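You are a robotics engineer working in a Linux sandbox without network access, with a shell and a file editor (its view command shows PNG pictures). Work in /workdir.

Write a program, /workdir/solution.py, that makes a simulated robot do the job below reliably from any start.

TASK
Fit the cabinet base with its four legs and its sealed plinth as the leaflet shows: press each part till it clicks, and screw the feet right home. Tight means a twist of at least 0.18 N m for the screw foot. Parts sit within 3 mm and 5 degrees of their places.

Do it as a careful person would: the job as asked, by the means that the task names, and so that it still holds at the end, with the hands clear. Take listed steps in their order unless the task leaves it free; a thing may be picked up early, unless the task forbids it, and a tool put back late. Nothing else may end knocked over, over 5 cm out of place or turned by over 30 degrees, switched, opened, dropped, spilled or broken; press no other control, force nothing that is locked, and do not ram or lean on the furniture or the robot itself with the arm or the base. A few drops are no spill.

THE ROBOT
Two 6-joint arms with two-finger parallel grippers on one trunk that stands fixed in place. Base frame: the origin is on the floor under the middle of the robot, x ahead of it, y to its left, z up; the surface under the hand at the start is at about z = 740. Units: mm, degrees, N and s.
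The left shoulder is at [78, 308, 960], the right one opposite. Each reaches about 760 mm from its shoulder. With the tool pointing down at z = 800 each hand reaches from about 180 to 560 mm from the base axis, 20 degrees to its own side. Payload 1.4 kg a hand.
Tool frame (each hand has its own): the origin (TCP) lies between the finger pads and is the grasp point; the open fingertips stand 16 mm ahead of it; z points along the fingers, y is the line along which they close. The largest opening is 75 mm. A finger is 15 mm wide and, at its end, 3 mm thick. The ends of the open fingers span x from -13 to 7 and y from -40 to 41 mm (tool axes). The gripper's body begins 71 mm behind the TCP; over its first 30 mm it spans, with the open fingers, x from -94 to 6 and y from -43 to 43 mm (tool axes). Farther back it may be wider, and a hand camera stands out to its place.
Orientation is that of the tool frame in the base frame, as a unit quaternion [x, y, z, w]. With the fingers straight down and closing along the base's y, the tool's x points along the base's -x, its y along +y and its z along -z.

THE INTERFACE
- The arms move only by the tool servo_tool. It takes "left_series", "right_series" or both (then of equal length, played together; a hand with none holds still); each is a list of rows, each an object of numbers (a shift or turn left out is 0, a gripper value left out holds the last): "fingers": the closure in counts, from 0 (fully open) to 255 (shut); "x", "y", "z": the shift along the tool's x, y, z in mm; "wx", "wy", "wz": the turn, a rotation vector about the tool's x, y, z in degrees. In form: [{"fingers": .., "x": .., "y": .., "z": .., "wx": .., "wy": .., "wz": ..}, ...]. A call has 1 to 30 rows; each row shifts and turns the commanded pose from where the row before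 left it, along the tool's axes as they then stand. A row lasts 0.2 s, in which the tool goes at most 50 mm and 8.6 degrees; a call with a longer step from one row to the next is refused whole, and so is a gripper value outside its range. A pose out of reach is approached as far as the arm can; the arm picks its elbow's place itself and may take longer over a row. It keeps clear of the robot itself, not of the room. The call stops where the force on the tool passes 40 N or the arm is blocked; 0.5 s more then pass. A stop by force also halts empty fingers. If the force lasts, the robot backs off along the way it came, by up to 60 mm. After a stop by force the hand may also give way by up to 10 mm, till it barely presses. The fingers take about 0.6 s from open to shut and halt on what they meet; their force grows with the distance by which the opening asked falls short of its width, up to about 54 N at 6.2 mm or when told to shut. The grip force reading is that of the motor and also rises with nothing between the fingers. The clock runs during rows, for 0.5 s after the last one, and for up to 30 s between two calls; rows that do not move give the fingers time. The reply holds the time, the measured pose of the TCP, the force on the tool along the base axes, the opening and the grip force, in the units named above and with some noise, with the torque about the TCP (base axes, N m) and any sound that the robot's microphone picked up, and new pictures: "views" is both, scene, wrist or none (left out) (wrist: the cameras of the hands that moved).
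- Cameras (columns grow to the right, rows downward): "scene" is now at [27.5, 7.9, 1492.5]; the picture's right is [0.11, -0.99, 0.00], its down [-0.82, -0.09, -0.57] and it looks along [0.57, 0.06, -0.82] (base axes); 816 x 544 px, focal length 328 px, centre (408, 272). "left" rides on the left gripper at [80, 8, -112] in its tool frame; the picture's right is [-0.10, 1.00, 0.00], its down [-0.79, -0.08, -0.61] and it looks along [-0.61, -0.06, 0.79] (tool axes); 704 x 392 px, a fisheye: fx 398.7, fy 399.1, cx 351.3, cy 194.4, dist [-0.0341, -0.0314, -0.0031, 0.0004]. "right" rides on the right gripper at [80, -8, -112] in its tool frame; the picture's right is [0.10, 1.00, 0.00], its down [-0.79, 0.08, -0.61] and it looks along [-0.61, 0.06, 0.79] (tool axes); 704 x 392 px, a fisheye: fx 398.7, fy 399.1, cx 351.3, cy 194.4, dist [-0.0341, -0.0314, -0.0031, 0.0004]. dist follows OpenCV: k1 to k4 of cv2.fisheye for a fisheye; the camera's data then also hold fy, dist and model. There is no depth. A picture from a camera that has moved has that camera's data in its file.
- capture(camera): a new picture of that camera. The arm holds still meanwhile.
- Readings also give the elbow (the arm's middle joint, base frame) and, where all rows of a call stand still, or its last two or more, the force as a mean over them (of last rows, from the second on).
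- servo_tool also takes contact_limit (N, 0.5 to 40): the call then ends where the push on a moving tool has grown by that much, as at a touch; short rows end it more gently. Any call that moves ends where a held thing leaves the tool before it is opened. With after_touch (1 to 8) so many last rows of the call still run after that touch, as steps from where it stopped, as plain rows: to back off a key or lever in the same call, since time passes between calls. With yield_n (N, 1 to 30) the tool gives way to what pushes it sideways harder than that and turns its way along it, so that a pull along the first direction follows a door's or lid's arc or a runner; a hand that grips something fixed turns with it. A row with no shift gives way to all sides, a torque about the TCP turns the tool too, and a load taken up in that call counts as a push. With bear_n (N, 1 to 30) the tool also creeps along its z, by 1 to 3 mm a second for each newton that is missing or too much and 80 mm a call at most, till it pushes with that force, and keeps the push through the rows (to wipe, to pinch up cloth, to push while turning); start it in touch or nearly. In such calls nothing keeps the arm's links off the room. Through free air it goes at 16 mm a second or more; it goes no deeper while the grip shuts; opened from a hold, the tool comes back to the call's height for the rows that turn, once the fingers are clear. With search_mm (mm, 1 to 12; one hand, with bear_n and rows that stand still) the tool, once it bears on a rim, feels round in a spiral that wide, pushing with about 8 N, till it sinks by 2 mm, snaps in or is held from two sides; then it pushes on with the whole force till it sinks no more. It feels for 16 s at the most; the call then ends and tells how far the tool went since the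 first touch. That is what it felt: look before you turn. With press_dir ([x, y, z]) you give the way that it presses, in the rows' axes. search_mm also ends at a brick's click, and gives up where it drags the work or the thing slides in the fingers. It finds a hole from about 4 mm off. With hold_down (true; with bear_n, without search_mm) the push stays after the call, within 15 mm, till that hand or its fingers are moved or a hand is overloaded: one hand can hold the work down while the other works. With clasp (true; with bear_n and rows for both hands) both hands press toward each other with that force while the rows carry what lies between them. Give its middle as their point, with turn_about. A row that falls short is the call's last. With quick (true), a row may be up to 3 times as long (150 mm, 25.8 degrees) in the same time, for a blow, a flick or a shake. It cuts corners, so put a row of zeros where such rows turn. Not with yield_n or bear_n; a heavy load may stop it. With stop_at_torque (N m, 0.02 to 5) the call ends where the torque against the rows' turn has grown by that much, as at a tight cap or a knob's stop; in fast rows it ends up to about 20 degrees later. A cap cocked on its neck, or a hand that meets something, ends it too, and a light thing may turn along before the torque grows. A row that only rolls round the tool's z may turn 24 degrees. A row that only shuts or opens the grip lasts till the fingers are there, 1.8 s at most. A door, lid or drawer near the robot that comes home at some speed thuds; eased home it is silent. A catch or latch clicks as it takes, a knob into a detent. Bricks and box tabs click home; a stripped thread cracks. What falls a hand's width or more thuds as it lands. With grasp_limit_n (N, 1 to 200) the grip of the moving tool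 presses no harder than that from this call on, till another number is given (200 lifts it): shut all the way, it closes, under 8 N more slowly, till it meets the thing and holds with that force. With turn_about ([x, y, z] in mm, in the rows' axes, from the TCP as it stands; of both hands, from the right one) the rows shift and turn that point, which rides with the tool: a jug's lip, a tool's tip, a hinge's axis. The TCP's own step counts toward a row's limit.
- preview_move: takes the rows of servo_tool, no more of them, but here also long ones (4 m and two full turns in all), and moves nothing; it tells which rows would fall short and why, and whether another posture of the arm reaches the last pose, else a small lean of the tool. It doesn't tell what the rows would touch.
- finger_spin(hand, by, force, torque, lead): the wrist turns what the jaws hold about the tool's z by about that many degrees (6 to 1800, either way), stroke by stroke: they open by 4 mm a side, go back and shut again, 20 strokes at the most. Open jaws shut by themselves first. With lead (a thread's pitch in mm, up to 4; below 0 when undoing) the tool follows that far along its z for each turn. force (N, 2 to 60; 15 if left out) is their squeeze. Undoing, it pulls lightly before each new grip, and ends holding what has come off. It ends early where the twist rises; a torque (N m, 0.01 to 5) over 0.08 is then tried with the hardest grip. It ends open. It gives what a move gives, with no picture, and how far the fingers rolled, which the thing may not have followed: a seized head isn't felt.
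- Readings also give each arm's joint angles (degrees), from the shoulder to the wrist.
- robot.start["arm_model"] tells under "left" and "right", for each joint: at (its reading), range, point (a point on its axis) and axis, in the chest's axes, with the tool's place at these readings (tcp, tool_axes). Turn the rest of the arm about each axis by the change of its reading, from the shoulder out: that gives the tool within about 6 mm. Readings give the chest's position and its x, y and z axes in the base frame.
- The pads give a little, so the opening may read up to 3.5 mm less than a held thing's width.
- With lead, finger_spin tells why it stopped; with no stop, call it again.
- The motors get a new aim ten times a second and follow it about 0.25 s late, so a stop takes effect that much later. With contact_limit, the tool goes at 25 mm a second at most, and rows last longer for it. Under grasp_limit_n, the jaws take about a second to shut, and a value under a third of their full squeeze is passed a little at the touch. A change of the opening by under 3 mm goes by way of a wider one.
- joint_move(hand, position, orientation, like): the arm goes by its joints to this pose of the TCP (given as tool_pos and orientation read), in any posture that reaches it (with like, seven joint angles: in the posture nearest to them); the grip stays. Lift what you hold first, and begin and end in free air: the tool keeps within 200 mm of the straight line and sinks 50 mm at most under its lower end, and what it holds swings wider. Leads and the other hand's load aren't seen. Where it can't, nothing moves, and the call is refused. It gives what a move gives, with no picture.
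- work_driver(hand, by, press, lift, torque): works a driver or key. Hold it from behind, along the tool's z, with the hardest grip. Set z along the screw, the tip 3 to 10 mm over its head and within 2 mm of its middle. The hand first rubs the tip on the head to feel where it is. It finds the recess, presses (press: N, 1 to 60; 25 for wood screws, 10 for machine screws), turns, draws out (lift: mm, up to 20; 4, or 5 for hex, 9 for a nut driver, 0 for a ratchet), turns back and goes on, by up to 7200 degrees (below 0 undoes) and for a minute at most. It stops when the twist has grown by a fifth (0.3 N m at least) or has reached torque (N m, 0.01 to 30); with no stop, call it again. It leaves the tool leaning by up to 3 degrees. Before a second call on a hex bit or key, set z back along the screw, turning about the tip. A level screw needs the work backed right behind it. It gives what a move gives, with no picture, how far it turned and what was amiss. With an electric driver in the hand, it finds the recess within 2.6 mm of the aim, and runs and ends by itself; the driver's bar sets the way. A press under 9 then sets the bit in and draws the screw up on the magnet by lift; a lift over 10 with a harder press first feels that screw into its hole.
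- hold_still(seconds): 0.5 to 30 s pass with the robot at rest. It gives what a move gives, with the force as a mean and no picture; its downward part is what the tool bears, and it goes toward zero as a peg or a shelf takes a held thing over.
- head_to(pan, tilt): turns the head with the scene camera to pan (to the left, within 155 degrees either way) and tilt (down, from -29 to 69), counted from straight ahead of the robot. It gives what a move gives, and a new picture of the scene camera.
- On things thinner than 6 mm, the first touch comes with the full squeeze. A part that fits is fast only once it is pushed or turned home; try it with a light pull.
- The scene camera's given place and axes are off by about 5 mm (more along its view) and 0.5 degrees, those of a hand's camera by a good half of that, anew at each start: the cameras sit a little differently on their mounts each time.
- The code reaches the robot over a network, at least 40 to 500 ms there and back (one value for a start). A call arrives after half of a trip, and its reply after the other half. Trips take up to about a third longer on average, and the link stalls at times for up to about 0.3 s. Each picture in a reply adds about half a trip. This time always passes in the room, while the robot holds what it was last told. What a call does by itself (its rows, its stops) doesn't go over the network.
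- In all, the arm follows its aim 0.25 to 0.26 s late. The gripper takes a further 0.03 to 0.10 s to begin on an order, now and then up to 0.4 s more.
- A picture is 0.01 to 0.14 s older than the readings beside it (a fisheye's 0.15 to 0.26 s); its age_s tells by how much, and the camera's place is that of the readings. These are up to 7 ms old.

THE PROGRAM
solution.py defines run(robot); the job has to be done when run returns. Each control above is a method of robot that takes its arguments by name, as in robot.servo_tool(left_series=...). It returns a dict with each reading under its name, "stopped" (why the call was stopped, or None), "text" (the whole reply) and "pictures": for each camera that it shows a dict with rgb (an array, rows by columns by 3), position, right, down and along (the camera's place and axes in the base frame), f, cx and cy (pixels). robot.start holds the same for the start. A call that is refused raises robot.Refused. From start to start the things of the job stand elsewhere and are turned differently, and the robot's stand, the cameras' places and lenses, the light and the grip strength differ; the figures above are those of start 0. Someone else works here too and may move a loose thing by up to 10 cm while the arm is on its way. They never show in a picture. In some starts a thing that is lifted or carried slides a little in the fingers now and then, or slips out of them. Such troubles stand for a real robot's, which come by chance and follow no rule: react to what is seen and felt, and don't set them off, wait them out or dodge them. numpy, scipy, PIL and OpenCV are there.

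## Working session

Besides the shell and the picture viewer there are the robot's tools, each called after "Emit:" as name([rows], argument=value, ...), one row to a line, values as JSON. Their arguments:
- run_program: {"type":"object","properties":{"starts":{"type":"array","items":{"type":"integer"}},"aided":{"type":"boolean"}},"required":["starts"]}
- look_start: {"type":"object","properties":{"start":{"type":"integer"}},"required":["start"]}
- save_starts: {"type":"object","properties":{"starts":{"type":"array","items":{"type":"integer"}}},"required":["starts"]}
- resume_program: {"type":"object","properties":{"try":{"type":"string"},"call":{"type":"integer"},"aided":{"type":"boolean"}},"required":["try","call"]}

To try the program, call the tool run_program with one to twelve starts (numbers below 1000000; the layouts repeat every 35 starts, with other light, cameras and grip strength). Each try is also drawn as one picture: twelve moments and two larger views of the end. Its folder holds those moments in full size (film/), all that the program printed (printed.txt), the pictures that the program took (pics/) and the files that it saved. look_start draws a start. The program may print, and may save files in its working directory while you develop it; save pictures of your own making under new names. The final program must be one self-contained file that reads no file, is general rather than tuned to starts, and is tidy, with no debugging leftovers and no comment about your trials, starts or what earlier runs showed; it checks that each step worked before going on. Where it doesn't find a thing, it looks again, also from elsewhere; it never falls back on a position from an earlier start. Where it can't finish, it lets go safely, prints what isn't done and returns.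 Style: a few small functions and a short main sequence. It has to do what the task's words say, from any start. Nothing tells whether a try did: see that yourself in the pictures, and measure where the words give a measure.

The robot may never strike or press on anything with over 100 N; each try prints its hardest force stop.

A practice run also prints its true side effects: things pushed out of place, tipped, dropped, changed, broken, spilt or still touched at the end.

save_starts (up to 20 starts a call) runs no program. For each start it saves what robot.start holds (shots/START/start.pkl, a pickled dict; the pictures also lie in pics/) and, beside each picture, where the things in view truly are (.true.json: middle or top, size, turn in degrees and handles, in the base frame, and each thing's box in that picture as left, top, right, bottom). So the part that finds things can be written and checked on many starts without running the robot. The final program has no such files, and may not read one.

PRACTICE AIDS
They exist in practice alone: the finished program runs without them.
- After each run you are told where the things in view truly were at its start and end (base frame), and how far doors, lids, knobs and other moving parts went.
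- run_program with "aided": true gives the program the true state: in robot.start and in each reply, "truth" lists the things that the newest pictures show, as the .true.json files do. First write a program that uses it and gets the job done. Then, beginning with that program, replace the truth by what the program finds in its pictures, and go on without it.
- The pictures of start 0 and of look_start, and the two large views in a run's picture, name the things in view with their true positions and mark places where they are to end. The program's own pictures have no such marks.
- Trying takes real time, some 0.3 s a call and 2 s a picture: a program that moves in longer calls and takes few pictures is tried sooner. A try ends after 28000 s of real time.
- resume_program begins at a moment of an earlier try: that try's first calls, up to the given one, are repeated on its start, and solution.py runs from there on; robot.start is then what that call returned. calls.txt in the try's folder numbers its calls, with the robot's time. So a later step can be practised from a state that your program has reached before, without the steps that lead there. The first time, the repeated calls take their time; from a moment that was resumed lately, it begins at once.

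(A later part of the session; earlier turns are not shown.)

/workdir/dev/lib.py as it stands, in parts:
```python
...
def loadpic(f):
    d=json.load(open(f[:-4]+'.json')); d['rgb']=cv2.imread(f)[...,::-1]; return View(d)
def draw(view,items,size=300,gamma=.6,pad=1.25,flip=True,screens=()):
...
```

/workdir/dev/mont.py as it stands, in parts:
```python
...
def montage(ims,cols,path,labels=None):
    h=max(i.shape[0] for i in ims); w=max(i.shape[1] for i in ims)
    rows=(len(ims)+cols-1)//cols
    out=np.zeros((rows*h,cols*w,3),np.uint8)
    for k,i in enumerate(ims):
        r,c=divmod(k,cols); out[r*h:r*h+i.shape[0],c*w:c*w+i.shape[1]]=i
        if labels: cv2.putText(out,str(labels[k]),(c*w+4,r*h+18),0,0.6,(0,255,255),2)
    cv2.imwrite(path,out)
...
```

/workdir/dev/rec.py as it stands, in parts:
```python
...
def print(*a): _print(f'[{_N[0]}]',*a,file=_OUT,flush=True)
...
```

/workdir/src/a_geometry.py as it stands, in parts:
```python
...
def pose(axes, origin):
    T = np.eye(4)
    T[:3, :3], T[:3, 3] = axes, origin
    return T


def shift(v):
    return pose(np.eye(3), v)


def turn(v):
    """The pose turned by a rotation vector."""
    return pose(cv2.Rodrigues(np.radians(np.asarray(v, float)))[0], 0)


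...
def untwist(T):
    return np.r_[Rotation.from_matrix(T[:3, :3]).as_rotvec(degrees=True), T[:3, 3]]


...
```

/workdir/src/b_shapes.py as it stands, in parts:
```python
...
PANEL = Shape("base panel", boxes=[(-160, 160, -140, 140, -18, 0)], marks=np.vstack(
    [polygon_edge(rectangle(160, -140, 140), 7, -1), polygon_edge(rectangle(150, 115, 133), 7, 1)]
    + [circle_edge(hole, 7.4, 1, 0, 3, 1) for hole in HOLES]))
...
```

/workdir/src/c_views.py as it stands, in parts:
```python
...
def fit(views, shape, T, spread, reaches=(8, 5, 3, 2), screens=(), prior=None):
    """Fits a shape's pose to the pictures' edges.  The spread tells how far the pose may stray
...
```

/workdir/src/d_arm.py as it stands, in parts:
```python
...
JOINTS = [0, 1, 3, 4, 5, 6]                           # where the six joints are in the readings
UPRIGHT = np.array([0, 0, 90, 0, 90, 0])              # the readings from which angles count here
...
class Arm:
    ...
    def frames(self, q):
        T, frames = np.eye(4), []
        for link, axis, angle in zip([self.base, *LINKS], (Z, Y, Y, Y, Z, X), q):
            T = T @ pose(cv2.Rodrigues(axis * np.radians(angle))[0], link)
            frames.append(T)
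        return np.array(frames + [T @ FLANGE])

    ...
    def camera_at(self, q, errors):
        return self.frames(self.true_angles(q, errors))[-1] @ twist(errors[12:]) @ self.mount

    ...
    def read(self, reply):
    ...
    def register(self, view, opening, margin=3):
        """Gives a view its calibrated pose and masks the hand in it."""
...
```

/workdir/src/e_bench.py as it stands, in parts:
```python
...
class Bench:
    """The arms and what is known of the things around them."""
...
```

Emit:
run_program(starts=[6], aided=true)

```text
start 6: the program ran to its end; ended at 233 s after 158 calls; force stops 0; side effects: none; picture: runs/007_start6/film.png
truly, at the start (base frame, mm): cabinet base panel middle [477.0, 3.0, 749.0], turned -90.0 degrees; plinth clip middle [498.0, 234.0, 773.0], turned 156.0 degrees; plinth clip middle [438.0, -209.0, 773.0], turned 151.0 degrees; plinth board middle [490.0, -455.0, 792.0], turned -176.0 degrees; leg socket middle [543.0, 379.0, 757.0], turned 103.0 degrees; leg tube middle [297.0, 225.0, 786.0], turned -91.0 degrees; screw foot middle [458.0, 307.0, 762.0], turned -91.0 degrees; leg socket middle [289.0, -293.0, 771.0], turned -92.0 degrees; leg tube middle [292.0, -208.0, 786.0], turned -92.0 degrees; screw foot middle [449.0, -298.0, 762.0], turned -92.0 degrees; leg socket middle [613.0, 246.0, 757.0], turned 149.0 degrees; leg tube middle [377.0, 223.0, 786.0], turned -91.0 degrees; screw foot middle [359.0, 397.0, 759.0], turned -89.0 degrees; leg socket middle [369.0, -295.0, 771.0], turned -92.0 degrees; leg tube middle [372.0, -210.0, 786.0], turned -92.0 degrees; screw foot middle [657.0, -272.0, 759.0], turned -105.0 degrees
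truly, at the end (base frame, mm): cabinet base panel middle [477.0, 3.0, 749.0], turned -90.0 degrees; plinth clip middle [498.0, 234.0, 773.0], turned 156.0 degrees; plinth clip middle [438.0, -209.0, 773.0], turned 151.0 degrees; plinth board middle [490.0, -455.0, 792.0], turned -176.0 degrees; leg socket middle [543.0, 379.0, 757.0], turned 103.0 degrees; leg tube middle [297.0, 225.0, 786.0], turned -91.0 degrees; screw foot middle [458.0, 307.0, 762.0], turned -91.0 degrees; leg socket middle [289.0, -293.0, 771.0], turned -92.0 degrees; leg tube middle [292.0, -208.0, 786.0], turned -92.0 degrees; screw foot middle [449.0, -298.0, 762.0], turned -92.0 degrees; leg socket middle [613.0, 246.0, 757.0], turned 149.0 degrees; leg tube middle [377.0, 223.0, 786.0], turned -91.0 degrees; screw foot middle [359.0, 397.0, 759.0], turned -89.0 degrees; leg socket middle [369.0, -295.0, 771.0], turned -92.0 degrees; leg tube middle [372.0, -210.0, 786.0], turned -92.0 degrees; screw foot middle [657.0, -272.0, 759.0], turned -105.0 degrees
```

```bash
cd /workdir; cat runs/007_start6/log.txt; ls runs/007_start6; cat dev/mr.py dev/mont.py
```

```text
[3] [  0.33  -0.36 -90.21 479.56   1.53 770.43]
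[21] fingers 0.9439114569809615 [ 0.03 -0.08  0.    3.25  1.82  3.34]
[39] fingers 0.9304324714669796 [ 0.04  0.02 -0.01  3.67 -0.43 -4.27]
[39] [0.81 0.82 0.76 0.77 0.83 0.84 0.83 0.79 0.87 0.92 0.92 0.88 0.87 0.85 0.9  0.91]
[39] [1.   0.72 0.51 1.37 1.22 1.35 0.73 2.68 2.13 0.73 0.91 0.95 1.52 0.99 1.4  0.86]
[39] [0.99 0.69 0.53 1.4  1.18 1.34 0.69 2.7  2.03 0.79 0.95 1.09 1.41 0.88 1.49 0.89] [ -0.    -0.   -91.71 470.88  -5.73 758.  ] [array([-1.76, -0.19,  0.32, -0.22,  0.68,  3.77,  0.02,  0.1 , -0.15, -0.2 , -0.18, -0.06, -0.25, -0.13,  0.01, -0.3 ,  0.06,  0.05]), array([-1.51,  0.54,  0.  ,  3.46,  0.45, -0.82, -0.08, -0.11,  0.01,  0.2 , -0.1 , -0.04,  0.08, -0.18,  0.03, -0.15, -0.08,  0.18])]
[49] plinth clip [501.46 241.77 773.  ] 0 vis [ 0.   -9.08 -3.87] [ 0.28 -0.15] 0.78 | e0 [-2.95 -1.32  0.38] False 7 [ 1.41 -0.92  0.89]
[50]      down [1.96 0.05 4.56]
[59] leg socket [543. 379. 757.] 15 vis [ 3.19 -8.94 -2.62] [0.54 0.14] 0.53 | e0 [-1.99  2.12  0.04] False 7 [ 2.54 -0.32  0.68]
[60]      down [-1.51  1.22  1.2 ]
[69] leg tube [297. 225. 786.] 0 vis [-0.68 -3.66 -4.48] [ 0.07 -0.11] 0.63 | e0 [-1.87  0.04 -0.11] False 7 [-0.68 -0.66  0.4 ]
[70]      down [-1.08  1.26 -0.77]
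[72] screw foot [458. 307. 762.] 0 vis [ 0.81 -8.15 -1.83] [2.01 1.43] 0.62 | e0 [ 0.09 -0.21  0.51] True 0 [ 0.09 -0.21  0.51]
[73]      down [-1.62 -0.47 -0.96]
[81] leg socket [613. 246. 757.] 30 vis [  2.11 -11.52  -1.06] [ 0.09 -0.  ] 0.65 | e0 [-2.1  -1.31 -0.84] True 6 [-0.17  0.29  0.13]
[82]      down [ 1.72 -0.66  1.07]
[91] leg tube [377. 223. 786.] 0 vis [-0.72 -5.66 -5.17] [ 0.26 -0.15] 0.68 | e0 [-2.14  0.57 -1.16] False 7 [ 0.11 -1.34  0.93]
[92]      down [1.01 1.78 0.07]
[98] screw foot [359. 397. 759.] 0 vis [ 1.94 -4.94 -1.55] [2.33 1.38] 0.61 | e0 [-2.82  0.32 -1.53] True 4 [-0.3  -0.03  0.29]
[99]      down [-0.61  0.27 -0.7 ]
[109] plinth clip [ 442.12 -201.57  773.  ] 0 vis [ -5.89  -5.03 -12.  ] [1.01 0.27] 0.3 | e0 [-1.13  0.89 -0.15] False 7 [0.52 0.05 1.55]
[110]      down [0.15 0.24 0.39]
[119] leg socket [ 289. -293.  771.] 0 vis [ -5.59  -8.77 -10.41] [2.34 4.93] 0.24 | e0 [-2.15 -0.05 -0.61] False 7 [ 1.26  0.03 -0.11]
[120]      down [-2.22  0.04 -0.77]
[127] leg tube [ 292. -208.  786.] 0 vis [11.75  7.6  -1.26] [-3.55 -1.03] 0.21 | e0 [-2.66  1.39 -0.28] True 5 [0.1  0.29 0.45]
[128]      down [-1.77  0.04 -1.95]
[131] screw foot [ 449. -298.  762.] 0 vis [ -7.97  -6.63 -10.94] [3.08 1.24] 0.3 | e0 [ 0.12 -1.3  -0.02] True 1 [-0.23  0.18 -0.3 ]
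[132]      down [-0.76  0.91 -0.08]
[136] leg socket [ 369. -295.  771.] 0 vis [ -5.71  -5.69 -10.29] [3.63 0.79] 0.22 | e0 [-1.13  0.68 -1.88] True 2 [ 0.03 -0.11 -0.28]
[137]      down [-1.3   0.28  0.76]
[146] leg tube [ 372. -210.  786.] 0 vis [-8.24 -9.86 -2.79] [2.65 0.97] 0.22 | e0 [-0.9   0.85 -0.16] False 7 [ 0.22  0.12 -0.11]
[147]      down [-0.98 -0.43  0.35]
[156] screw foot [ 657. -272.  759.] 30 vis [ -7.73 -15.29  -0.34] [0.85 1.82] 0.47 | e0 [-0.63  1.93 -1.29] False 7 [-0.91 -0.09 -0.33]
[157]      down [2.55 0.2  1.86]
[158] real 213.3053195476532 cpu 4.42915475 pics 30
calls.txt
d0049_p.jpg
d0059_p.jpg
d0069_p.jpg
d0072_p.jpg
d0081_p.jpg
d0091_p.jpg
d0098_p.jpg
d0109_p.jpg
d0119_p.jpg
d0127_p.jpg
d0131_p.jpg
d0136_p.jpg
d0146_p.jpg
d0156_p.jpg
film
film.png
log.pkl
log.txt
pics
printed.txt
solution.py
state0040.pkl
import sys,cv2
from mont import montage
cols=int(sys.argv[1]); sc=float(sys.argv[2]); fs=sys.argv[3:]
def ld(f):
    i=cv2.imread(f)
    if 'left' in f or 'right' in f: i=i[::-1,::-1]
    return cv2.resize(i,None,fx=sc,fy=sc,interpolation=cv2.INTER_AREA if sc<1 else cv2.INTER_CUBIC)
montage([ld(f) for f in fs],cols,'/tmp/m.png',[f.split('/')[-1] for f in fs])
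import sys,cv2,numpy as np
def montage(ims,cols,path,labels=None):
    h=max(i.shape[0] for i in ims); w=max(i.shape[1] for i in ims)
    rows=(len(ims)+cols-1)//cols
    out=np.zeros((rows*h,cols*w,3),np.uint8)
    for k,i in enumerate(ims):
        r,c=divmod(k,cols); out[r*h:r*h+i.shape[0],c*w:c*w+i.shape[1]]=i
        if labels: cv2.putText(out,str(labels[k]),(c*w+4,r*h+18),0,0.6,(0,255,255),2)
    cv2.imwrite(path,out)
if __name__=='__main__':
    cols=int(sys.argv[1]); sc=float(sys.argv[2]); fs=sys.argv[3:]
    montage([cv2.resize(cv2.imread(f),None,fx=sc,fy=sc,interpolation=cv2.INTER_AREA if sc<1 else cv2.INTER_CUBIC) for f in fs],cols,'/tmp/m.png',[f.split('/')[-1] for f in fs])
```

View /workdir/runs/007_start6/film.png

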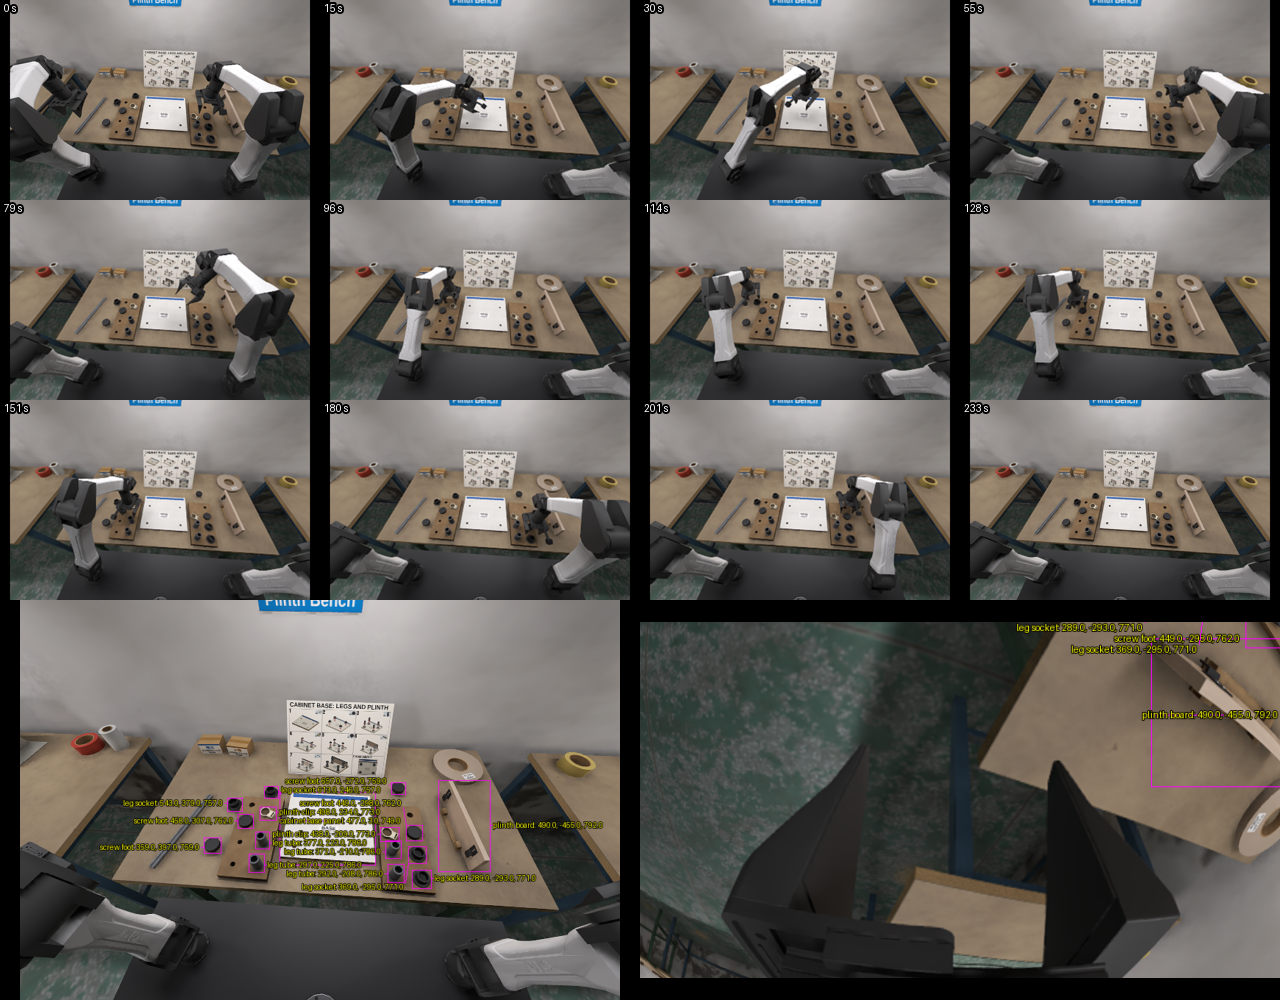

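```bash
cd /workdir; cat > dev/t11.py <<'E'
from lib import *
R=sys.argv[1]
L,V=pickle.load(open(R+'/log.pkl','rb'))
print(os.listdir(R+'/pics')[:8])
print([t for t in V[0]['truth'] if 'panel' in t['name']])
for v in V[:16]: print(v['n'],v['side'],v['q'])
print(open(R+'/calls.txt').read()[:600])
E
python3 dev/t11.py runs/007_start6; cat dev/t8.py dev/t9.py
```

```text
['014_left.png', '007_left.json', '151_right.png', '043_right.json', '085_left.json', '024_left.png', '161_right.json', '099_left.png']
[{'name': 'cabinet base panel', 'centre': [477.0, 3.0, 749.0], 'size': [320.0, 280.0, 18.0], 'yaw': -90.0, 'tilt': 0, 'foot_top_z': [740.0, 758.0]}]
5 left [-26.12  20.    13.32  31.32 -15.24 -92.97]
7 left [-17.12  24.02 -19.79  76.31 -27.38 -53.13]
9 left [-63.12  29.47  -3.09  57.61  33.95 -36.84]
11 left [-31.09 -19.24  42.01  33.72  -9.47 -28.34]
13 left [-36.78  51.45 -47.13  80.65   0.54  -6.84]
15 left [-48.6   22.84  10.81  36.43  20.97  78.26]
17 left [-43.94  50.15 -42.92  78.56  14.25 106.47]
19 left [ -0.88  16.66   6.33  54.84 -32.46 109.76]
24 right [   1.22   16.58    6.69   53.8    32.55 -109.27]
26 right [  44.22   50.65  -43.83   78.84  -14.26 -106.14]
28 right [ 48.67  22.86  11.17  35.79 -20.74 -78.34]
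30 right [ 37.15  52.23 -48.23  80.96  -0.65   7.06]
32 right [ 31.86 -18.57  41.79  33.23   8.95  28.86]
34 right [ 63.38  29.77  -3.37  57.49 -34.13  37.27]
36 right [ 17.71  23.74 -19.71  75.78  27.07  53.77]
38 right [26.67 20.63 13.22 31.24 15.03 93.56]
1 4.0 s servo_tool
2 8.7 s servo_tool
3 8.8 s capture
4 15.4 s servo_tool
5 15.6 s capture
6 17.9 s servo_tool
7 18.0 s capture
8 22.1 s servo_tool
9 22.2 s capture
10 25.3 s servo_tool
11 25.4 s capture
12 29.5 s servo_tool
13 29.6 s capture
14 33.8 s servo_tool
15 33.9 s capture
16 36.5 s servo_tool
17 36.7 s capture
18 40.0 s servo_tool
19 40.1 s capture
20 46.8 s servo_tool
21 48.0 s servo_tool
22 55.4 s servo_tool
23 56.6 s servo_tool
24 56.7 s capture
25 60.0 s servo_tool
26 60.1 s capture
27 62.9 s servo_tool
28 63.0 s capture
29 67.1 s servo_tool
30 67.2 s capture
31 71.3 s servo_tool

from lib import *
D=pickle.load(open('dev/dims.pkl','rb'))
mk={'leg socket':(lambda d:Shape('s',[(0,6.5,-17.5,-6.5),(0,28,-6.5,d[0]),(d[1],d[2],d[0],d[3]),(0,d[1],d[0]-1,d[4])]),[-3.5,13.5,18,17.5,-2.5]),
'leg tube':(lambda d:Shape('t',[(0,d[0],-39,d[5]),(0,d[1],d[5],d[2]),(d[3],d[4],d[2],39)]),[13,19,-18,10,16,-21]),
'screw foot':(lambda d:Shape('f',[(0,d[0],d[1],d[2]),(0,25.3,d[2],19)]),[8.5,-19,3]),
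'plinth clip':(lambda d:Shape('c',[(d[0],20,d[1],8)],[(-d[2],d[2],17,d[3],d[1],8),(-d[2],d[2],d[4],d[5],d[1],8),(-d[2],-d[6],14,36,d[1],8),(d[6],d[2],14,36,d[1],8)],-1,3),[16.5,-8,14,29,34,37,11])}
ims=[]
for n,(f,d) in mk.items():
    C=[[loadpic(p),T] for m,p,T in D if m==n]; d=np.array(d,float)
    if n=='plinth clip': C[0][1]=shift(C[0][1][:3,3])@turn([0,0,-155])
    def sc(d,upd=False,R=(3,2,2)):
        s=f(d); t=0
        for c in C:
            F=fit([c[0]],s,c[1],[5,5,5,20,20,20],R); t+=F.support
            if upd:c[1]=F.T
        return t/len(C)
    sc(d,True,(8,5,5,3,3,2))
    for st in (1,1,.6,.6,.4,.4):
        sc(d,True,(5,3,2,2)); b=sc(d,True)
        for i in range(len(d)):
            e=np.eye(len(d))[i]*st; lo,hi=sc(d-e),sc(d+e)
            d=d+e*(np.clip((hi-lo)/2/max(2*b-hi-lo,1e-3),-1,1)); b=sc(d,True)
    print(n,d,b); ims+=[draw(c[0],[(f(d),c[1])],330) for c in C[:2]]
montage(ims,4,'/tmp/m.png')
from lib import *
from scipy.optimize import least_squares
def Tof(r,h): return pose(Rotation.from_quat(r[h+'_orientation']).as_matrix(),r[h+'_tool_pos'])
def model(d,w,m):
    E=[]
    for s,p in zip((m,-m),d.reshape(2,-1)):
        y=lambda t:s*(w/2+t)
        E+=[line_edge((6,y(p[0]),13),(6,y(p[1]),-9),(0,s,0),1.5,1),line_edge((6,y(p[2]),-20),(6,y(p[3]),-42),(0,s,0),3,1),line_edge((p[4],y(0),13),(p[5],y(0),-25),(0,-s,0),2.5,1),line_edge((6,y(.3),p[6]),(6,y(1.8),p[6]),(0,0,1),.25,1)]
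    return E
d0=np.array([2.8,6.5,11,20,-10,-48,15.5]*2)
ims=[]
for h,m in (('left',1),('right',-1)):
  V=[]
  for k in range(35):
    s=pickle.load(open(f'shots/{k}/start.pkl','rb')); v=View(s['pictures'][h]); v.T=inv(Tof(s,h))@v.T; V.append(v)
  d=d0.copy(); Ts=[np.eye(4)]*35
  for it in range(6):
    sh=Shape('g',boxes=[(0,1,0,1,0,1)],marks=np.vstack(model(d,75,m)))
    Fs=[fit([v],sh,T,[.01]*3+[3]*3,(12,8,5,3) if it<3 else (3,2),prior=np.eye(4)) for v,T in zip(V,Ts)]
    mean=np.mean([F.T[:3,3] for F in Fs],0); Ts=[F.T for F in Fs]
    M=[]
    for v,F in zip(V,Fs):
        e=sh.marks.copy(); e[:,:3]+=F.T[:3,3]; M.append(match_edges(v,e,6 if it<3 else 2))
    cnt=[len(e) for e in model(d,75,m)]
    def res(x):
        P=np.vstack([np.linspace(e[0,:3],e[-1,:3],n) for e,n in zip(model(x,75,m),cnt)])
        return np.concatenate([((v.project(P+F.T[:3,3]-mean)-f)*n).sum(1)*w for v,F,(n,f,w) in zip(V,Fs,M)])
    d=least_squares(res,d,loss='soft_l1',f_scale=.5).x
  t=np.array([F.T[:3,3] for F in Fs])@V[0].T[:3,:3]
  print(h,d.reshape(2,-1),np.array([F.support for F in Fs]).round(2),t.std(0),'\n',-t[[6,15,29]]); ims+=[draw(V[k],[(sh,Ts[k])],500) for k in (15,)]
montage(ims,2,'/tmp/m.png')
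```

```bash
cd /workdir; ls runs/007_start6/pics | head -50 | tr '\n' ' '; cat runs/007_start6/pics/007_left.json; cat dev/t5.py dev/t4.py dev/t6.py | head -60
```

```text
000_left.json 000_left.png 000_right.json 000_right.png 000_scene.json 000_scene.png 004_scene.json 004_scene.png 007_left.json 007_left.png 009_left.json 009_left.png 012_left.json 012_left.png 014_left.json 014_left.png 017_left.json 017_left.png 019_left.json 019_left.png 022_left.json 022_left.png 024_left.json 024_left.png 031_right.json 031_right.png 033_right.json 033_right.png 036_right.json 036_right.png 038_right.json 038_right.png 041_right.json 041_right.png 043_right.json 043_right.png 046_right.json 046_right.png 048_right.json 048_right.png 062_left.json 062_left.png 073_left.json 073_left.png 085_left.json 085_left.png 089_left.json 089_left.png 099_left.json 099_left.png {"position": [346.3, 8.5, 1036.8], "right": [-0.7852, 0.4364, -0.4392], "down": [0.291, 0.8863, 0.3603], "along": [0.5466, 0.1551, -0.8229], "f": 398.7, "cx": 351.3, "cy": 194.4, "fy": 399.1, "dist": [-0.0341, -0.0314, -0.0031, 0.0004], "model": "fisheye", "age_s": 0.202}from v0 import *
L=pickle.load(open('runs/006_start29/log.pkl','rb')); K=Kin(L[0][2]['arm_model']['right'])
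np.set_printoptions(precision=1)
for i,(n,k,x) in enumerate(L):
    if n=='servo_tool': r=x
    if n=='cmd' and k['h']=='right' and K.fk(k['q'])[2,3]<780 and round(K.fk(k['q'])[2,3])%2==0:
        q,_=K.ik(Tof(r,'right'),k['q']); T,J,_,_=K.fk(q,True)
        print(round(K.fk(k['q'])[2,3]),T[:3,3],q-k['q'],np.array(r['right_force']),np.array(r['right_torque'])*10,J[:3].T@r['right_force']/1000+J[3:].T@r['right_torque']/200)
exec(open('dev/t3.py').read().split("for k,(am")[0])
for k,(am,TP,L) in out.items():
  for h in am:
    K=Kin(am[h]); A=[];B=[];G=[];Dr=[]
    for s in L:
      if s['h']!=h: continue
      q,_=K.ik(s['T'],s['q']); T,J,_,_=K.fk(q,True)
      A.append(q-s['qc']); B.append(J[:3].T@s['F']/1000+J[3:].T@s['Tq']/200); G.append(grav(K,q)); Dr.append(s['qc']-s['q0'])
    A=np.array(A);B=np.array(B);Dr=np.array(Dr);G=np.array(G)
    f=[np.polyfit(A[:,j],B[:,j],1) for j in range(6)]
    print(k,h,'Kp',np.array([57.3*a[0] for a in f]),'q0',np.array([-a[1]/a[0] for a in f]),'rms',np.array([np.std(B[:,j]-np.polyval(f[j],A[:,j])) for j in range(6)]))
    print('    lag+',np.array([A[Dr[:,j]>2,j].mean() for j in range(6)]),'lag-',np.array([A[Dr[:,j]<-2,j].mean() for j in range(6)]),'sd',np.array([A[Dr[:,j]>2,j].std() for j in range(6)]))
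    print('    tau+',np.array([B[Dr[:,j]>2,j].mean() for j in range(6)]),'tau-',np.array([B[Dr[:,j]<-2,j].mean() for j in range(6)]))
from v0 import *
from mont import montage
ims=[]
for h in ('left','right'):
  A=[];B=[]
  for k in range(35):
    s=pickle.load(open(f'shots/{k}/start.pkl','rb')); v=View(s['pictures'][h]); v.T=inv(Tof(s,h))@v.T
    Y,Z=np.meshgrid(np.arange(-80,80,.2),np.arange(-85,25,.2))
    A.append(samp(v.rgb.mean(2).astype(np.float32),v.proj(np.stack([0*Y+6,Y,Z],-1))))
  a=np.median(A,0); a=cv2.cvtColor(np.clip(a*1.8,0,255).astype(np.uint8),cv2.COLOR_GRAY2BGR)
  for y in range(-80,80,10):
    for z in range(-80,25,10): cv2.circle(a,((y+80)*5,(z+85)*5),2 if y and z else 4,(0,0,255),-1)
  ims.append(a)
montage(ims,2,'/tmp/m.png')
```

```bash
cd /workdir; cat >> dev/lib.py <<'E'
class FakeRobot:
    def __init__(s,k): s.start=pickle.load(open(f'/workdir/shots/{k}/start.pkl','rb'))
def runviews(R):
    L,V=pickle.load(open(R+'/log.pkl','rb'))
    fs=sorted([f for f in glob.glob(R+'/pics/*.png') if 'scene' not in f and not os.path.basename(f).startswith('000')],key=lambda f:int(os.path.basename(f).split('_')[0]))
    assert len(fs)==len(V),(len(fs),len(V))
    for f,v in zip(fs,V): v['f']=f
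    return L,V
def getview(v,arm=None):
    w=loadpic(v['f']); w.q=v['q']; w.n=v['n']
    if arm: arm.register(w,v['w'])
    return w
E
cat > dev/t11.py <<'E'
from lib import *
from scipy.optimize import least_squares
R=sys.argv[1]; k=int(R.split('start')[1])
L,V=runviews(R); S=pickle.load(open(sorted(glob.glob(R+'/state*.pkl'))[0],'rb'))
b=Bench(FakeRobot(k)); P=[T for n,T,f in S['things'] if n=='base panel'][0]
tp=[t for t in V[0]['truth'] if 'panel' in t['name']][0]; TP=shift(np.array(tp['centre'])+9*Z)@turn(Z*tp['yaw'])
for a,d in zip(b.arms,S['arms']):
    m0=a.mount.copy(); a.errors=d['errors']; a.mount=d['mount']
    vs=[getview(v,a) for v in V[:16] if v['side']==a.side]
    Fs=[fit([v],PANEL,P,(8,8,8,40,40,40)) for v in vs]
    C=[inv(v.T)@F.T for v,F in zip(vs,Fs)]
    for F in Fs: print(np.sqrt(np.diag(inv(F.information))))
    sc=[np.linalg.cholesky(inv(4*inv(F.information)+np.diag([.1]*3+[.6]*3)**2)).T for F in Fs]
    for nm,mount,ms in (('free',m0,3),('fing',d['mount'],.4)):
        a.mount=mount
        sp=np.r_[[3]*6,[.4]*6,[.3]*3,[ms]*3]
        def res(x): return np.r_[np.concatenate([s@untwist(inv(a.camera_at(v.q,x)@c)@TP) for v,c,s in zip(vs,C,sc)]),x/sp]
        r=least_squares(res,np.zeros(18)); print(a.side,nm,r.x,r.cost)
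        print(np.array([untwist(inv(a.camera_at(v.q,r.x)@c)@TP) for v,c in zip(vs,C)]))
E
python3 dev/t11.py runs/007_start6
```

```text
[0.27 0.17 0.13 0.46 0.23 0.51]
[0.36 0.2  0.11 0.25 0.27 0.79]
[0.13 0.14 0.19 0.44 0.45 0.42]
[0.12 0.14 0.12 0.2  0.54 0.45]
[0.19 0.19 0.15 0.44 0.34 0.29]
[0.19 0.3  0.08 0.37 0.23 0.48]
[0.25 0.25 0.08 0.37 0.29 0.28]
[0.18 0.1  0.11 0.44 0.26 0.35]
left free [-0.45 -0.76  0.56  0.02  0.68  3.29  0.19  0.31 -0.1  -0.29 -0.29 -0.1  -0.24  0.03  0.05 -4.21 -1.75 -1.11] 13.76977090180024
[[ 0.56  0.04  0.04 -0.07 -0.35 -0.36]
 [ 0.46  0.03  0.11  0.2   0.3  -0.78]
 [-0.07  0.36  0.14  0.41 -0.6  -0.07]
 [ 0.07  0.26  0.2   0.11  0.89 -0.46]
 [ 0.48  0.36  0.3   0.58 -0.8  -0.32]
 [ 0.29  0.56 -0.    0.35 -0.56  0.09]
 [ 0.08  0.3   0.07  0.53 -0.    0.04]
 [ 0.4   0.4  -0.07 -0.14 -0.19  1.38]]
left fing [-0.57 -0.3   0.38 -0.2   0.69  3.29  0.01  0.19 -0.13 -0.22 -0.21 -0.08 -0.22 -0.11  0.03 -0.38  0.    0.11] 14.43349251822107
[[ 0.62 -0.01  0.02 -0.33 -0.34 -0.58]
 [ 0.56 -0.02  0.13  0.19  0.18 -0.81]
 [-0.14  0.3   0.04  0.2  -0.18  0.01]
 [ 0.14  0.22  0.17  0.33  1.27 -0.84]
 [ 0.49  0.33  0.28  0.56 -0.7  -0.24]
 [ 0.34  0.53 -0.02  0.37 -0.67 -0.13]
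 [ 0.18  0.25  0.06  0.36 -0.43 -0.01]
 [ 0.52  0.49  0.08  0.19 -0.22  1.26]]
[0.16 0.09 0.1  0.41 0.23 0.28]
[0.26 0.24 0.11 0.42 0.36 0.27]
[0.2  0.2  0.08 0.26 0.23 0.34]
[0.16 0.17 0.13 0.34 0.29 0.25]
[0.1  0.14 0.11 0.25 0.49 0.48]
[0.1  0.13 0.16 0.37 0.35 0.32]
[0.33 0.18 0.09 0.22 0.24 0.69]
[0.28 0.14 0.11 0.38 0.24 0.47]
right free [-0.77  2.39 -2.81  4.51  0.37 -1.94 -0.52 -0.66  0.24  0.06  0.14 -0.05  0.08 -0.1  -0.02 -4.75 -0.31  7.51] 36.51914252947001
[[-0.76 -0.15  0.   -1.16  0.94  0.25]
 [-0.25 -0.1   0.08  0.3   1.19  0.76]
 [ 0.02  0.41  0.43  1.07 -0.23  0.46]
 [-0.35 -0.44 -0.02 -1.07  0.41  0.4 ]
 [ 0.08  0.88  0.19 -0.21  2.71 -2.29]
 [-0.01  0.54  0.58  0.5   0.45 -0.88]
 [-0.26 -0.28 -0.01 -0.03 -0.06 -0.43]
 [-0.27  0.    0.04 -0.04  0.    0.8 ]]
right fing [-0.61  2.96 -2.99  4.19  0.37 -1.99 -0.77 -0.78  0.23  0.17  0.25 -0.02  0.18 -0.13  0.08 -0.42 -0.23  0.33] 38.86858439340396
[[-0.67 -0.28 -0.17 -1.63  1.05  0.09]
 [-0.16 -0.07  0.08  0.4   0.69  0.69]
 [ 0.02  0.43  0.46  0.93 -0.19  0.21]
 [-0.33 -0.34  0.04 -0.85  0.53  0.45]
 [ 0.19  0.98  0.27 -0.49  3.18 -2.86]
 [-0.11  0.67  0.76  0.87  1.   -0.71]
 [-0.05 -0.2  -0.02 -0.02 -0.27 -0.53]
 [-0.11  0.07  0.09  0.3  -0.19  0.43]]
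```

```bash
cd /workdir; cat > dev/t12.py <<'E'
from lib import *
from scipy.optimize import least_squares
R=sys.argv[1]; k=int(R.split('start')[1])
L,V=runviews(R); S=pickle.load(open(sorted(glob.glob(R+'/state*.pkl'))[0],'rb'))
b=Bench(FakeRobot(k)); P=[T for n,T,f in S['things'] if n=='base panel'][0]
print(b.robot.start['chest position'],b.robot.start['chest axes'])
print([ (r['chest position'],r['chest axes'][0],r['chest axes'][2]) for n,k,r in L[:40] if n=='servo_tool'][::4])
tp=[t for t in V[0]['truth'] if 'panel' in t['name']][0]; TP=shift(np.array(tp['centre'])+9*Z)@turn(Z*tp['yaw'])
ims=[]
for a,d in zip(b.arms,S['arms']):
    for v in V[:16]:
        if v['side']==a.side:
            w=getview(v); r=[r for n,k,r in L[:v['n']] if n=='servo_tool'][-1]; a.read(r); print(untwist(inv(a.frames(a.q)[-1]@a.mount)@w.T), w.focal,w.centre)
    a.errors=d['errors']; a.mount=d['mount']
    for v in V[:16]:
        if v['side']==a.side:
            w=getview(v,a); ims.append(draw(w,[(PANEL,fit([w],PANEL,P,(8,8,8,40,40,40)).T)],450,1,1.05))
montage(ims[8:],4,'/tmp/m.png')
E
python3 dev/t12.py runs/007_start6
```

```text
[0.0, 0.0, 960.0] [[1.0, -0.0004, 0.0], [0.0004, 1.0, 0.0], [0.0, 0.0, 1.0]]
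[([0.0, 0.0, 960.0], [1.0, 0.0, 0.0], [0.0, 0.0, 1.0]), ([0.0, 0.0, 960.0], [1.0, 0.0, 0.0], [0.0, 0.0, 1.0]), ([0.0, 0.0, 960.0], [1.0, 0.0, 0.0], [0.0, 0.0, 1.0]), ([0.0, 0.0, 960.0], [1.0, 0.0, 0.0], [0.0, 0.0, 1.0]), ([0.0, 0.0, 960.0], [1.0, 0.0, 0.0], [0.0, 0.0, 1.0]), ([0.0, 0.0, 960.0], [1.0, 0.0, 0.0], [0.0, 0.0, 1.0])]
[ 0.07 -0.07 -0.    1.45  1.46  0.66] [398.7 399.1] [350.8 193.9]
[ 0.05 -0.05  0.03  1.54  0.79  0.1 ] [398.7 399.1] [350.8 193.9]
[ 0.01  0.02  0.04 -0.57  0.39 -0.31] [398.7 399.1] [350.8 193.9]
[ 0.04  0.   -0.03  0.05  0.36 -0.69] [398.7 399.1] [350.8 193.9]
[ 0.05  0.03  0.03 -0.49  0.04  0.09] [398.7 399.1] [350.8 193.9]
[ 0.05 -0.03  0.05 -2.14  1.6   0.97] [398.7 399.1] [350.8 193.9]
[ 0.11  0.01 -0.01 -1.4   2.02  1.54] [398.7 399.1] [350.8 193.9]
[ 0.03 -0.02  0.11 -1.9   1.39  0.56] [398.7 399.1] [350.8 193.9]
[ 0.06  0.03 -0.04  1.53  0.97  0.14] [398.7 399.1] [350.8 193.9]
[ 0.11 -0.   -0.01  1.55  1.35  0.47] [398.7 399.1] [350.8 193.9]
[ 0.08 -0.04 -0.03  1.42  0.89 -0.21] [398.7 399.1] [350.8 193.9]
[ 0.    0.02 -0.03  0.37 -0.17 -0.14] [398.7 399.1] [350.8 193.9]
[ 0.06 -0.01 -0.01  0.15  0.68 -0.19] [398.7 399.1] [350.8 193.9]
[ 0.04 -0.01 -0.03  0.24  0.18 -0.13] [398.7 399.1] [350.8 193.9]
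[-0.02  0.09 -0.1  -0.59  0.69  0.12] [398.7 399.1] [350.8 193.9]
[ 0.01  0.05 -0.06 -0.38  1.11  0.58] [398.7 399.1] [350.8 193.9]
```

View /tmp/m.png

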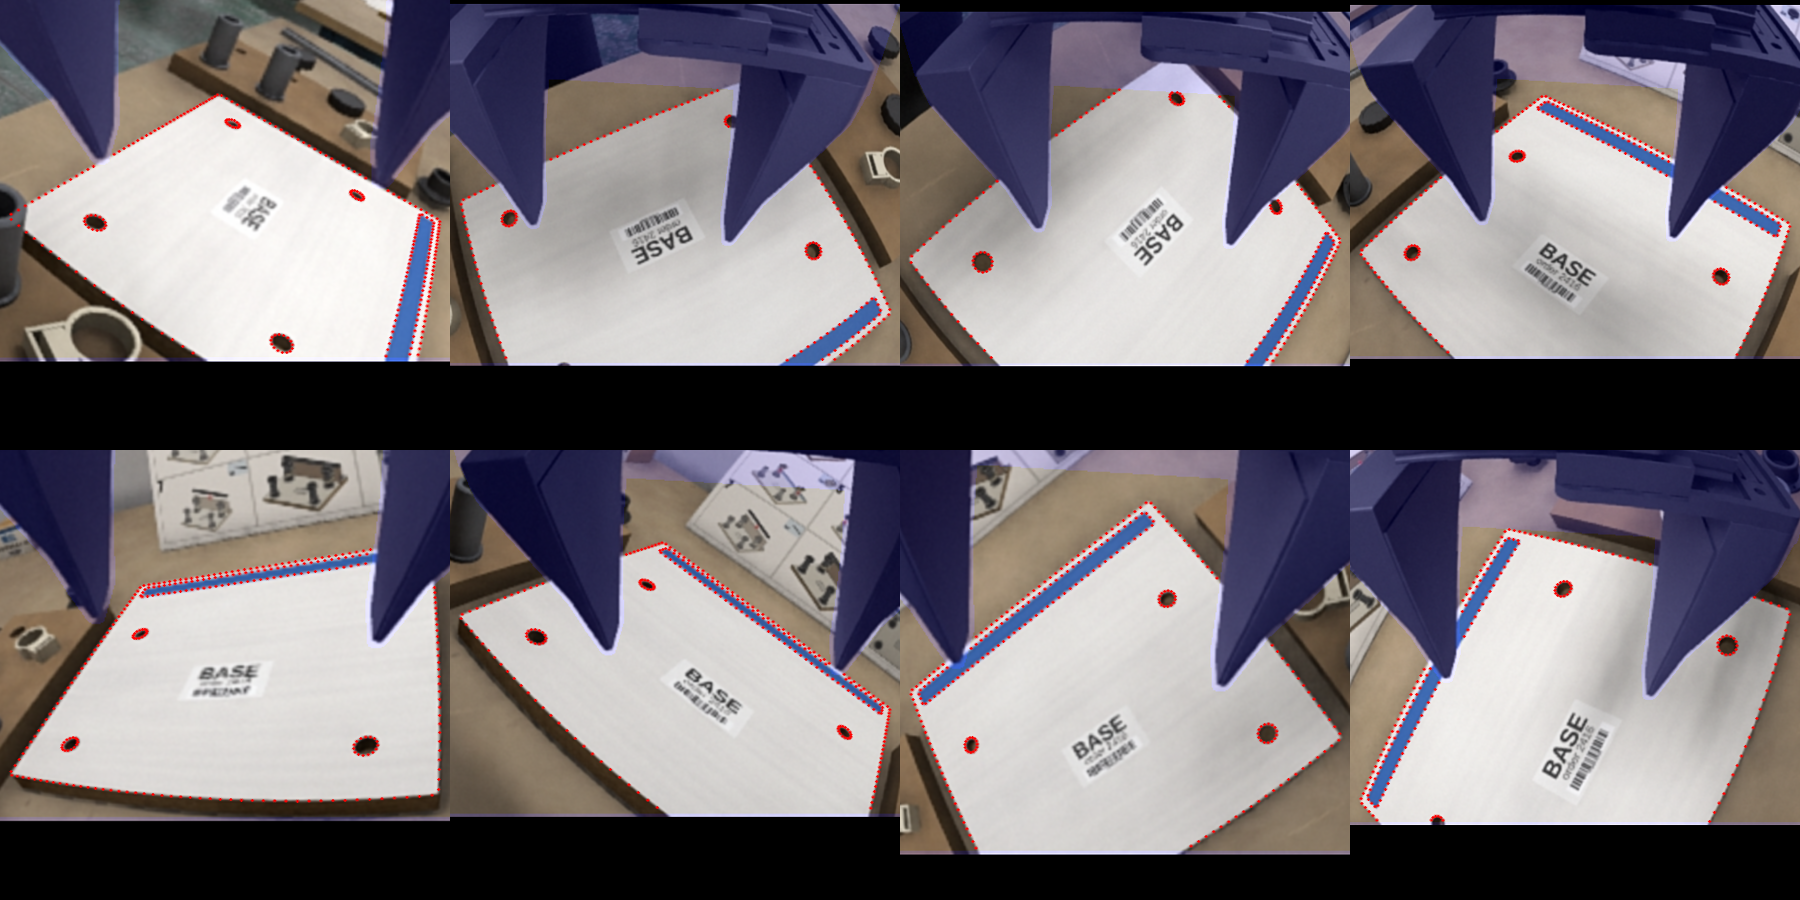

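```bash
cd /workdir; cat > dev/t13.py <<'E'
from lib import *
R=sys.argv[1]; k=int(R.split('start')[1])
L,V=runviews(R)
b=Bench(FakeRobot(k))
def Tof(r,h): return pose(Rotation.from_quat(r[h+'_orientation']).as_matrix(),r[h+'_tool_pos'])
for a in b.arms:
    print(b.robot.start['arm_model'][a.side]['point'][0], a.mount[:3,3])
    for v in V[:]:
        if v['side']==a.side:
            w=getview(v); r=[r for n,k,r in L[:v['n']] if n=='servo_tool'][-1]
            q=(np.array(r[a.side + "_joint angles"])[JOINTS] - UPRIGHT) * a.signs
            T=Tof(r,a.side); F=a.frames(q)[-1]
            print(q,T[:3,3]-F[:3,3],untwist(inv(F)@T)[:3],(inv(T)@w.T)[:3,3])
for k in range(0,35,3):
    r=FakeRobot(k); 
    for a in Bench(r).arms:
        q=(np.array(r.start[a.side + "_joint angles"])[JOINTS] - UPRIGHT) * a.signs
        print(k,r.start['arm_model'][a.side]['point'][0],Tof(r.start,a.side)[:3,3]-a.frames(q)[-1][:3,3],r.start['chest axes'][0],end=' ')
    print()
E
python3 dev/t13.py runs/007_start6
```

```text
[60.0, 300.0, -40.9] [  81.75    8.21 -110.79]
[-26.3  20.   13.3  31.3 -15.3 -93. ] [-0.01  0.09 -0.53] [-0.07 -0.03  0.02] [  80.06    9.47 -111.27]
[-16.9  24.1 -19.8  76.3 -27.4 -53.1] [-0.48 -0.33  0.26] [-0.06  0.12  0.14] [  80.96    9.62 -111.05]
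[-63.3  29.5  -3.1  57.6  34.  -36.8] [ 0.06  0.08 -0.23] [ 0.01 -0.01 -0.  ] [  81.63    7.6  -111.37]
[-30.9 -19.3  42.   33.7  -9.5 -28.3] [-0.14 -0.18 -0.15] [ 0.08  0.01 -0.09] [  81.79    8.33 -111.66]
[-36.9  51.5 -47.1  80.7   0.6  -6.8] [-0.07 -0.64  0.13] [-0.02 -0.04 -0.03] [  81.83    8.   -110.71]
[-48.8  22.8  10.8  36.4  21.   78.3] [0.1  0.31 0.1 ] [ 0.05  0.02 -0.02] [  80.04    5.82 -110.99]
[-43.8  50.2 -42.9  78.6  14.2 106.5] [0.33 0.1  0.13] [-0.02  0.12 -0.08] [  79.49    6.56 -110.7 ]
[ -0.7  16.6   6.3  54.8 -32.5 109.8] [-0.31 -0.06 -0.24] [ 0.08 -0.03  0.06] [  80.52    6.06 -111.21]
[ -5.9  56.4 -34.1  67.4  -0.9  -4. ] [ 0.15 -0.13  0.02] [-0.01 -0.12  0.05] [  81.5     8.56 -110.86]
[ 11.2  51.1 -23.3  46.6  -0.8  -4. ] [-0.06 -0.57 -0.2 ] [ 0.07 -0.01 -0.  ] [  81.17    9.06 -111.12]
[-15.7   9.8  29.7  50.7  -1.1  -3.6] [ 0.64 -0.02  0.26] [-0.02 -0.04 -0.04] [  82.      8.24 -110.54]
[  3.   44.4 -11.6  57.5  -0.9  -4.2] [ 0.23  0.2  -0.04] [ 0.02 -0.08 -0.02] [  81.28    8.69 -110.75]
[ -3.9  53.2 -23.8  30.7  -0.7  -3.8] [-0.07  0.35 -0.18] [-0.04 -0.01 -0.04] [  81.89    8.29 -111.49]
[-11.9  25.6   8.2  56.4  -0.8  -3.8] [ 0.29  0.21 -0.06] [ 0.03 -0.08  0.05] [  81.6     7.9  -110.58]
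[19.9 27.9 17.  45.4 -0.7 -3.4] [-0.26 -0.3  -0.05] [ 0.06  0.05 -0.02] [  81.07    9.02 -110.48]
[60.0, -300.0, -40.9] [  80.97   -8.58 -111.56]
[   1.4   16.6    6.7   53.8   32.6 -109.3] [ 0.21 -0.14 -0.24] [ 0.02 -0.02  0.  ] [  80.12   -6.94 -112.14]
[  44.4   50.7  -43.8   78.9  -14.3 -106.1] [0.37 0.24 0.16] [0.08 0.04 0.02] [  79.74   -6.79 -112.01]
[ 48.8  22.8  11.2  35.8 -20.8 -78.3] [0.02 0.59 0.06] [ 0.07 -0.01 -0.06] [  80.67   -7.   -112.28]
[ 37.   52.3 -48.2  81.   -0.6   7.1] [ 0.39 -0.02  0.33] [ 0.04 -0.04  0.05] [  81.36   -8.31 -111.48]
[ 31.7 -18.6  41.8  33.2   9.   28.9] [ 0.02 -0.07  0.15] [ 0.04  0.   -0.01] [  80.6    -8.43 -112.02]
[ 63.5  29.8  -3.4  57.5 -34.2  37.3] [-0.52  0.09 -0.33] [-0.01  0.07 -0.01] [  80.89   -8.49 -111.7 ]
[ 17.5  23.7 -19.7  75.8  27.1  53.8] [-0.15  0.36  0.22] [-0.01 -0.06 -0.12] [  80.1    -9.08 -112.  ]
[26.9 20.6 13.2 31.2 15.  93.6] [ 0.08 -0.62 -0.  ] [ 0.04 -0.06  0.04] [  79.75   -8.8  -111.69]
[ 15.9  42.9 -10.2  53.2  -0.4   0.7] [ 0.28 -0.16 -0.39] [0.08 0.   0.01] [  81.01   -8.44 -111.62]
[ 3.4  9.8 38.8 37.  -0.5  0.8] [0.45 0.01 0.02] [ 0.01 -0.05  0.06] [  80.7    -8.72 -111.55]
[23.3  9.4 29.5 46.7 -0.3  0.9] [ 0.09 -0.16  0.07] [-0.06 -0.   -0.  ] [  80.52   -8.15 -111.89]
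[ 1.6 41.9 -7.6 51.8 -0.2  0.8] [-0.   -0.14  0.24] [-0.    0.   -0.01] [  80.82   -8.53 -111.63]
[ 2.3 24.9 18.  42.8 -0.6  1. ] [ 0.01 -0.09 -0.21] [-0.01 -0.04  0.13] [  80.54   -8.67 -111.56]
[17.9 24.9  9.  52.  -0.5  0.7] [-0.13 -0.32  0.02] [0.06 0.01 0.14] [  80.84   -8.51 -111.49]
[  4.4  66.7 -51.1  40.5  -0.6   0.7] [-0.17  0.04 -0.04] [0.01 0.05 0.04] [  83.09   -9.01 -111.24]
0 [60.0, 300.0, -40.9] [ 0.15 -0.36  0.05] [1.0, -0.0004, 0.0] 0 [60.0, -300.0, -40.9] [-0.12 -0.   -0.18] [1.0, -0.0004, 0.0] 
3 [60.0, 300.0, -40.9] [ 0.17  0.33 -0.19] [1.0, -0.0004, 0.0] 3 [60.0, -300.0, -40.9] [ 0.01 -0.   -0.32] [1.0, -0.0004, 0.0] 
6 [60.0, 300.0, -40.9] [0.21 0.12 0.04] [1.0, -0.0004, 0.0] 6 [60.0, -300.0, -40.9] [-0.22 -0.12 -0.18] [1.0, -0.0004, 0.0] 
9 [60.0, 300.0, -40.9] [-0.02 -0.05 -0.12] [1.0, -0.0004, 0.0] 9 [60.0, -300.0, -40.9] [-0.03 -0.14 -0.13] [1.0, -0.0004, 0.0] 
12 [60.0, 300.0, -40.9] [ 0.43 -0.21  0.05] [1.0, -0.0004, 0.0] 12 [60.0, -300.0, -40.9] [0.09 0.01 0.2 ] [1.0, -0.0004, 0.0] 
15 [60.0, 300.0, -40.9] [ 0.07 -0.36  0.17] [1.0, -0.0004, 0.0] 15 [60.0, -300.0, -40.9] [-0.27 -0.52 -0.03] [1.0, -0.0004, 0.0] 
18 [60.0, 300.0, -40.9] [ 0.12 -0.   -0.29] [1.0, -0.0004, 0.0] 18 [60.0, -300.0, -40.9] [-0.39 -0.06 -0.15] [1.0, -0.0004, 0.0] 
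21 [60.0, 300.0, -40.9] [ 0.44 -0.    0.05] [1.0, -0.0004, 0.0] 21 [60.0, -300.0, -40.9] [-0.29 -0.07 -0.16] [1.0, -0.0004, 0.0] 
24 [60.0, 300.0, -40.9] [-0.26 -0.51  0.17] [1.0, -0.0004, 0.0] 24 [60.0, -300.0, -40.9] [ 0.07 -0.08 -0.06] [1.0, -0.0004, 0.0] 
27 [60.0, 300.0, -40.9] [-0.1   0.03  0.3 ] [1.0, -0.0004, 0.0] 27 [60.0, -300.0, -40.9] [-0.28 -0.45  0.22] [1.0, -0.0004, 0.0] 
30 [60.0, 300.0, -40.9] [ 0.04 -0.42  0.14] [1.0, -0.0004, 0.0] 30 [60.0, -300.0, -40.9] [-0.16 -0.01 -0.07] [1.0, -0.0004, 0.0] 
33 [60.0, 300.0, -40.9] [ 0.38 -0.06 -0.08] [1.0, -0.0004, 0.0] 33 [60.0, -300.0, -40.9] [-0.04 -0.39  0.07] [1.0, -0.0004, 0.0] 
```

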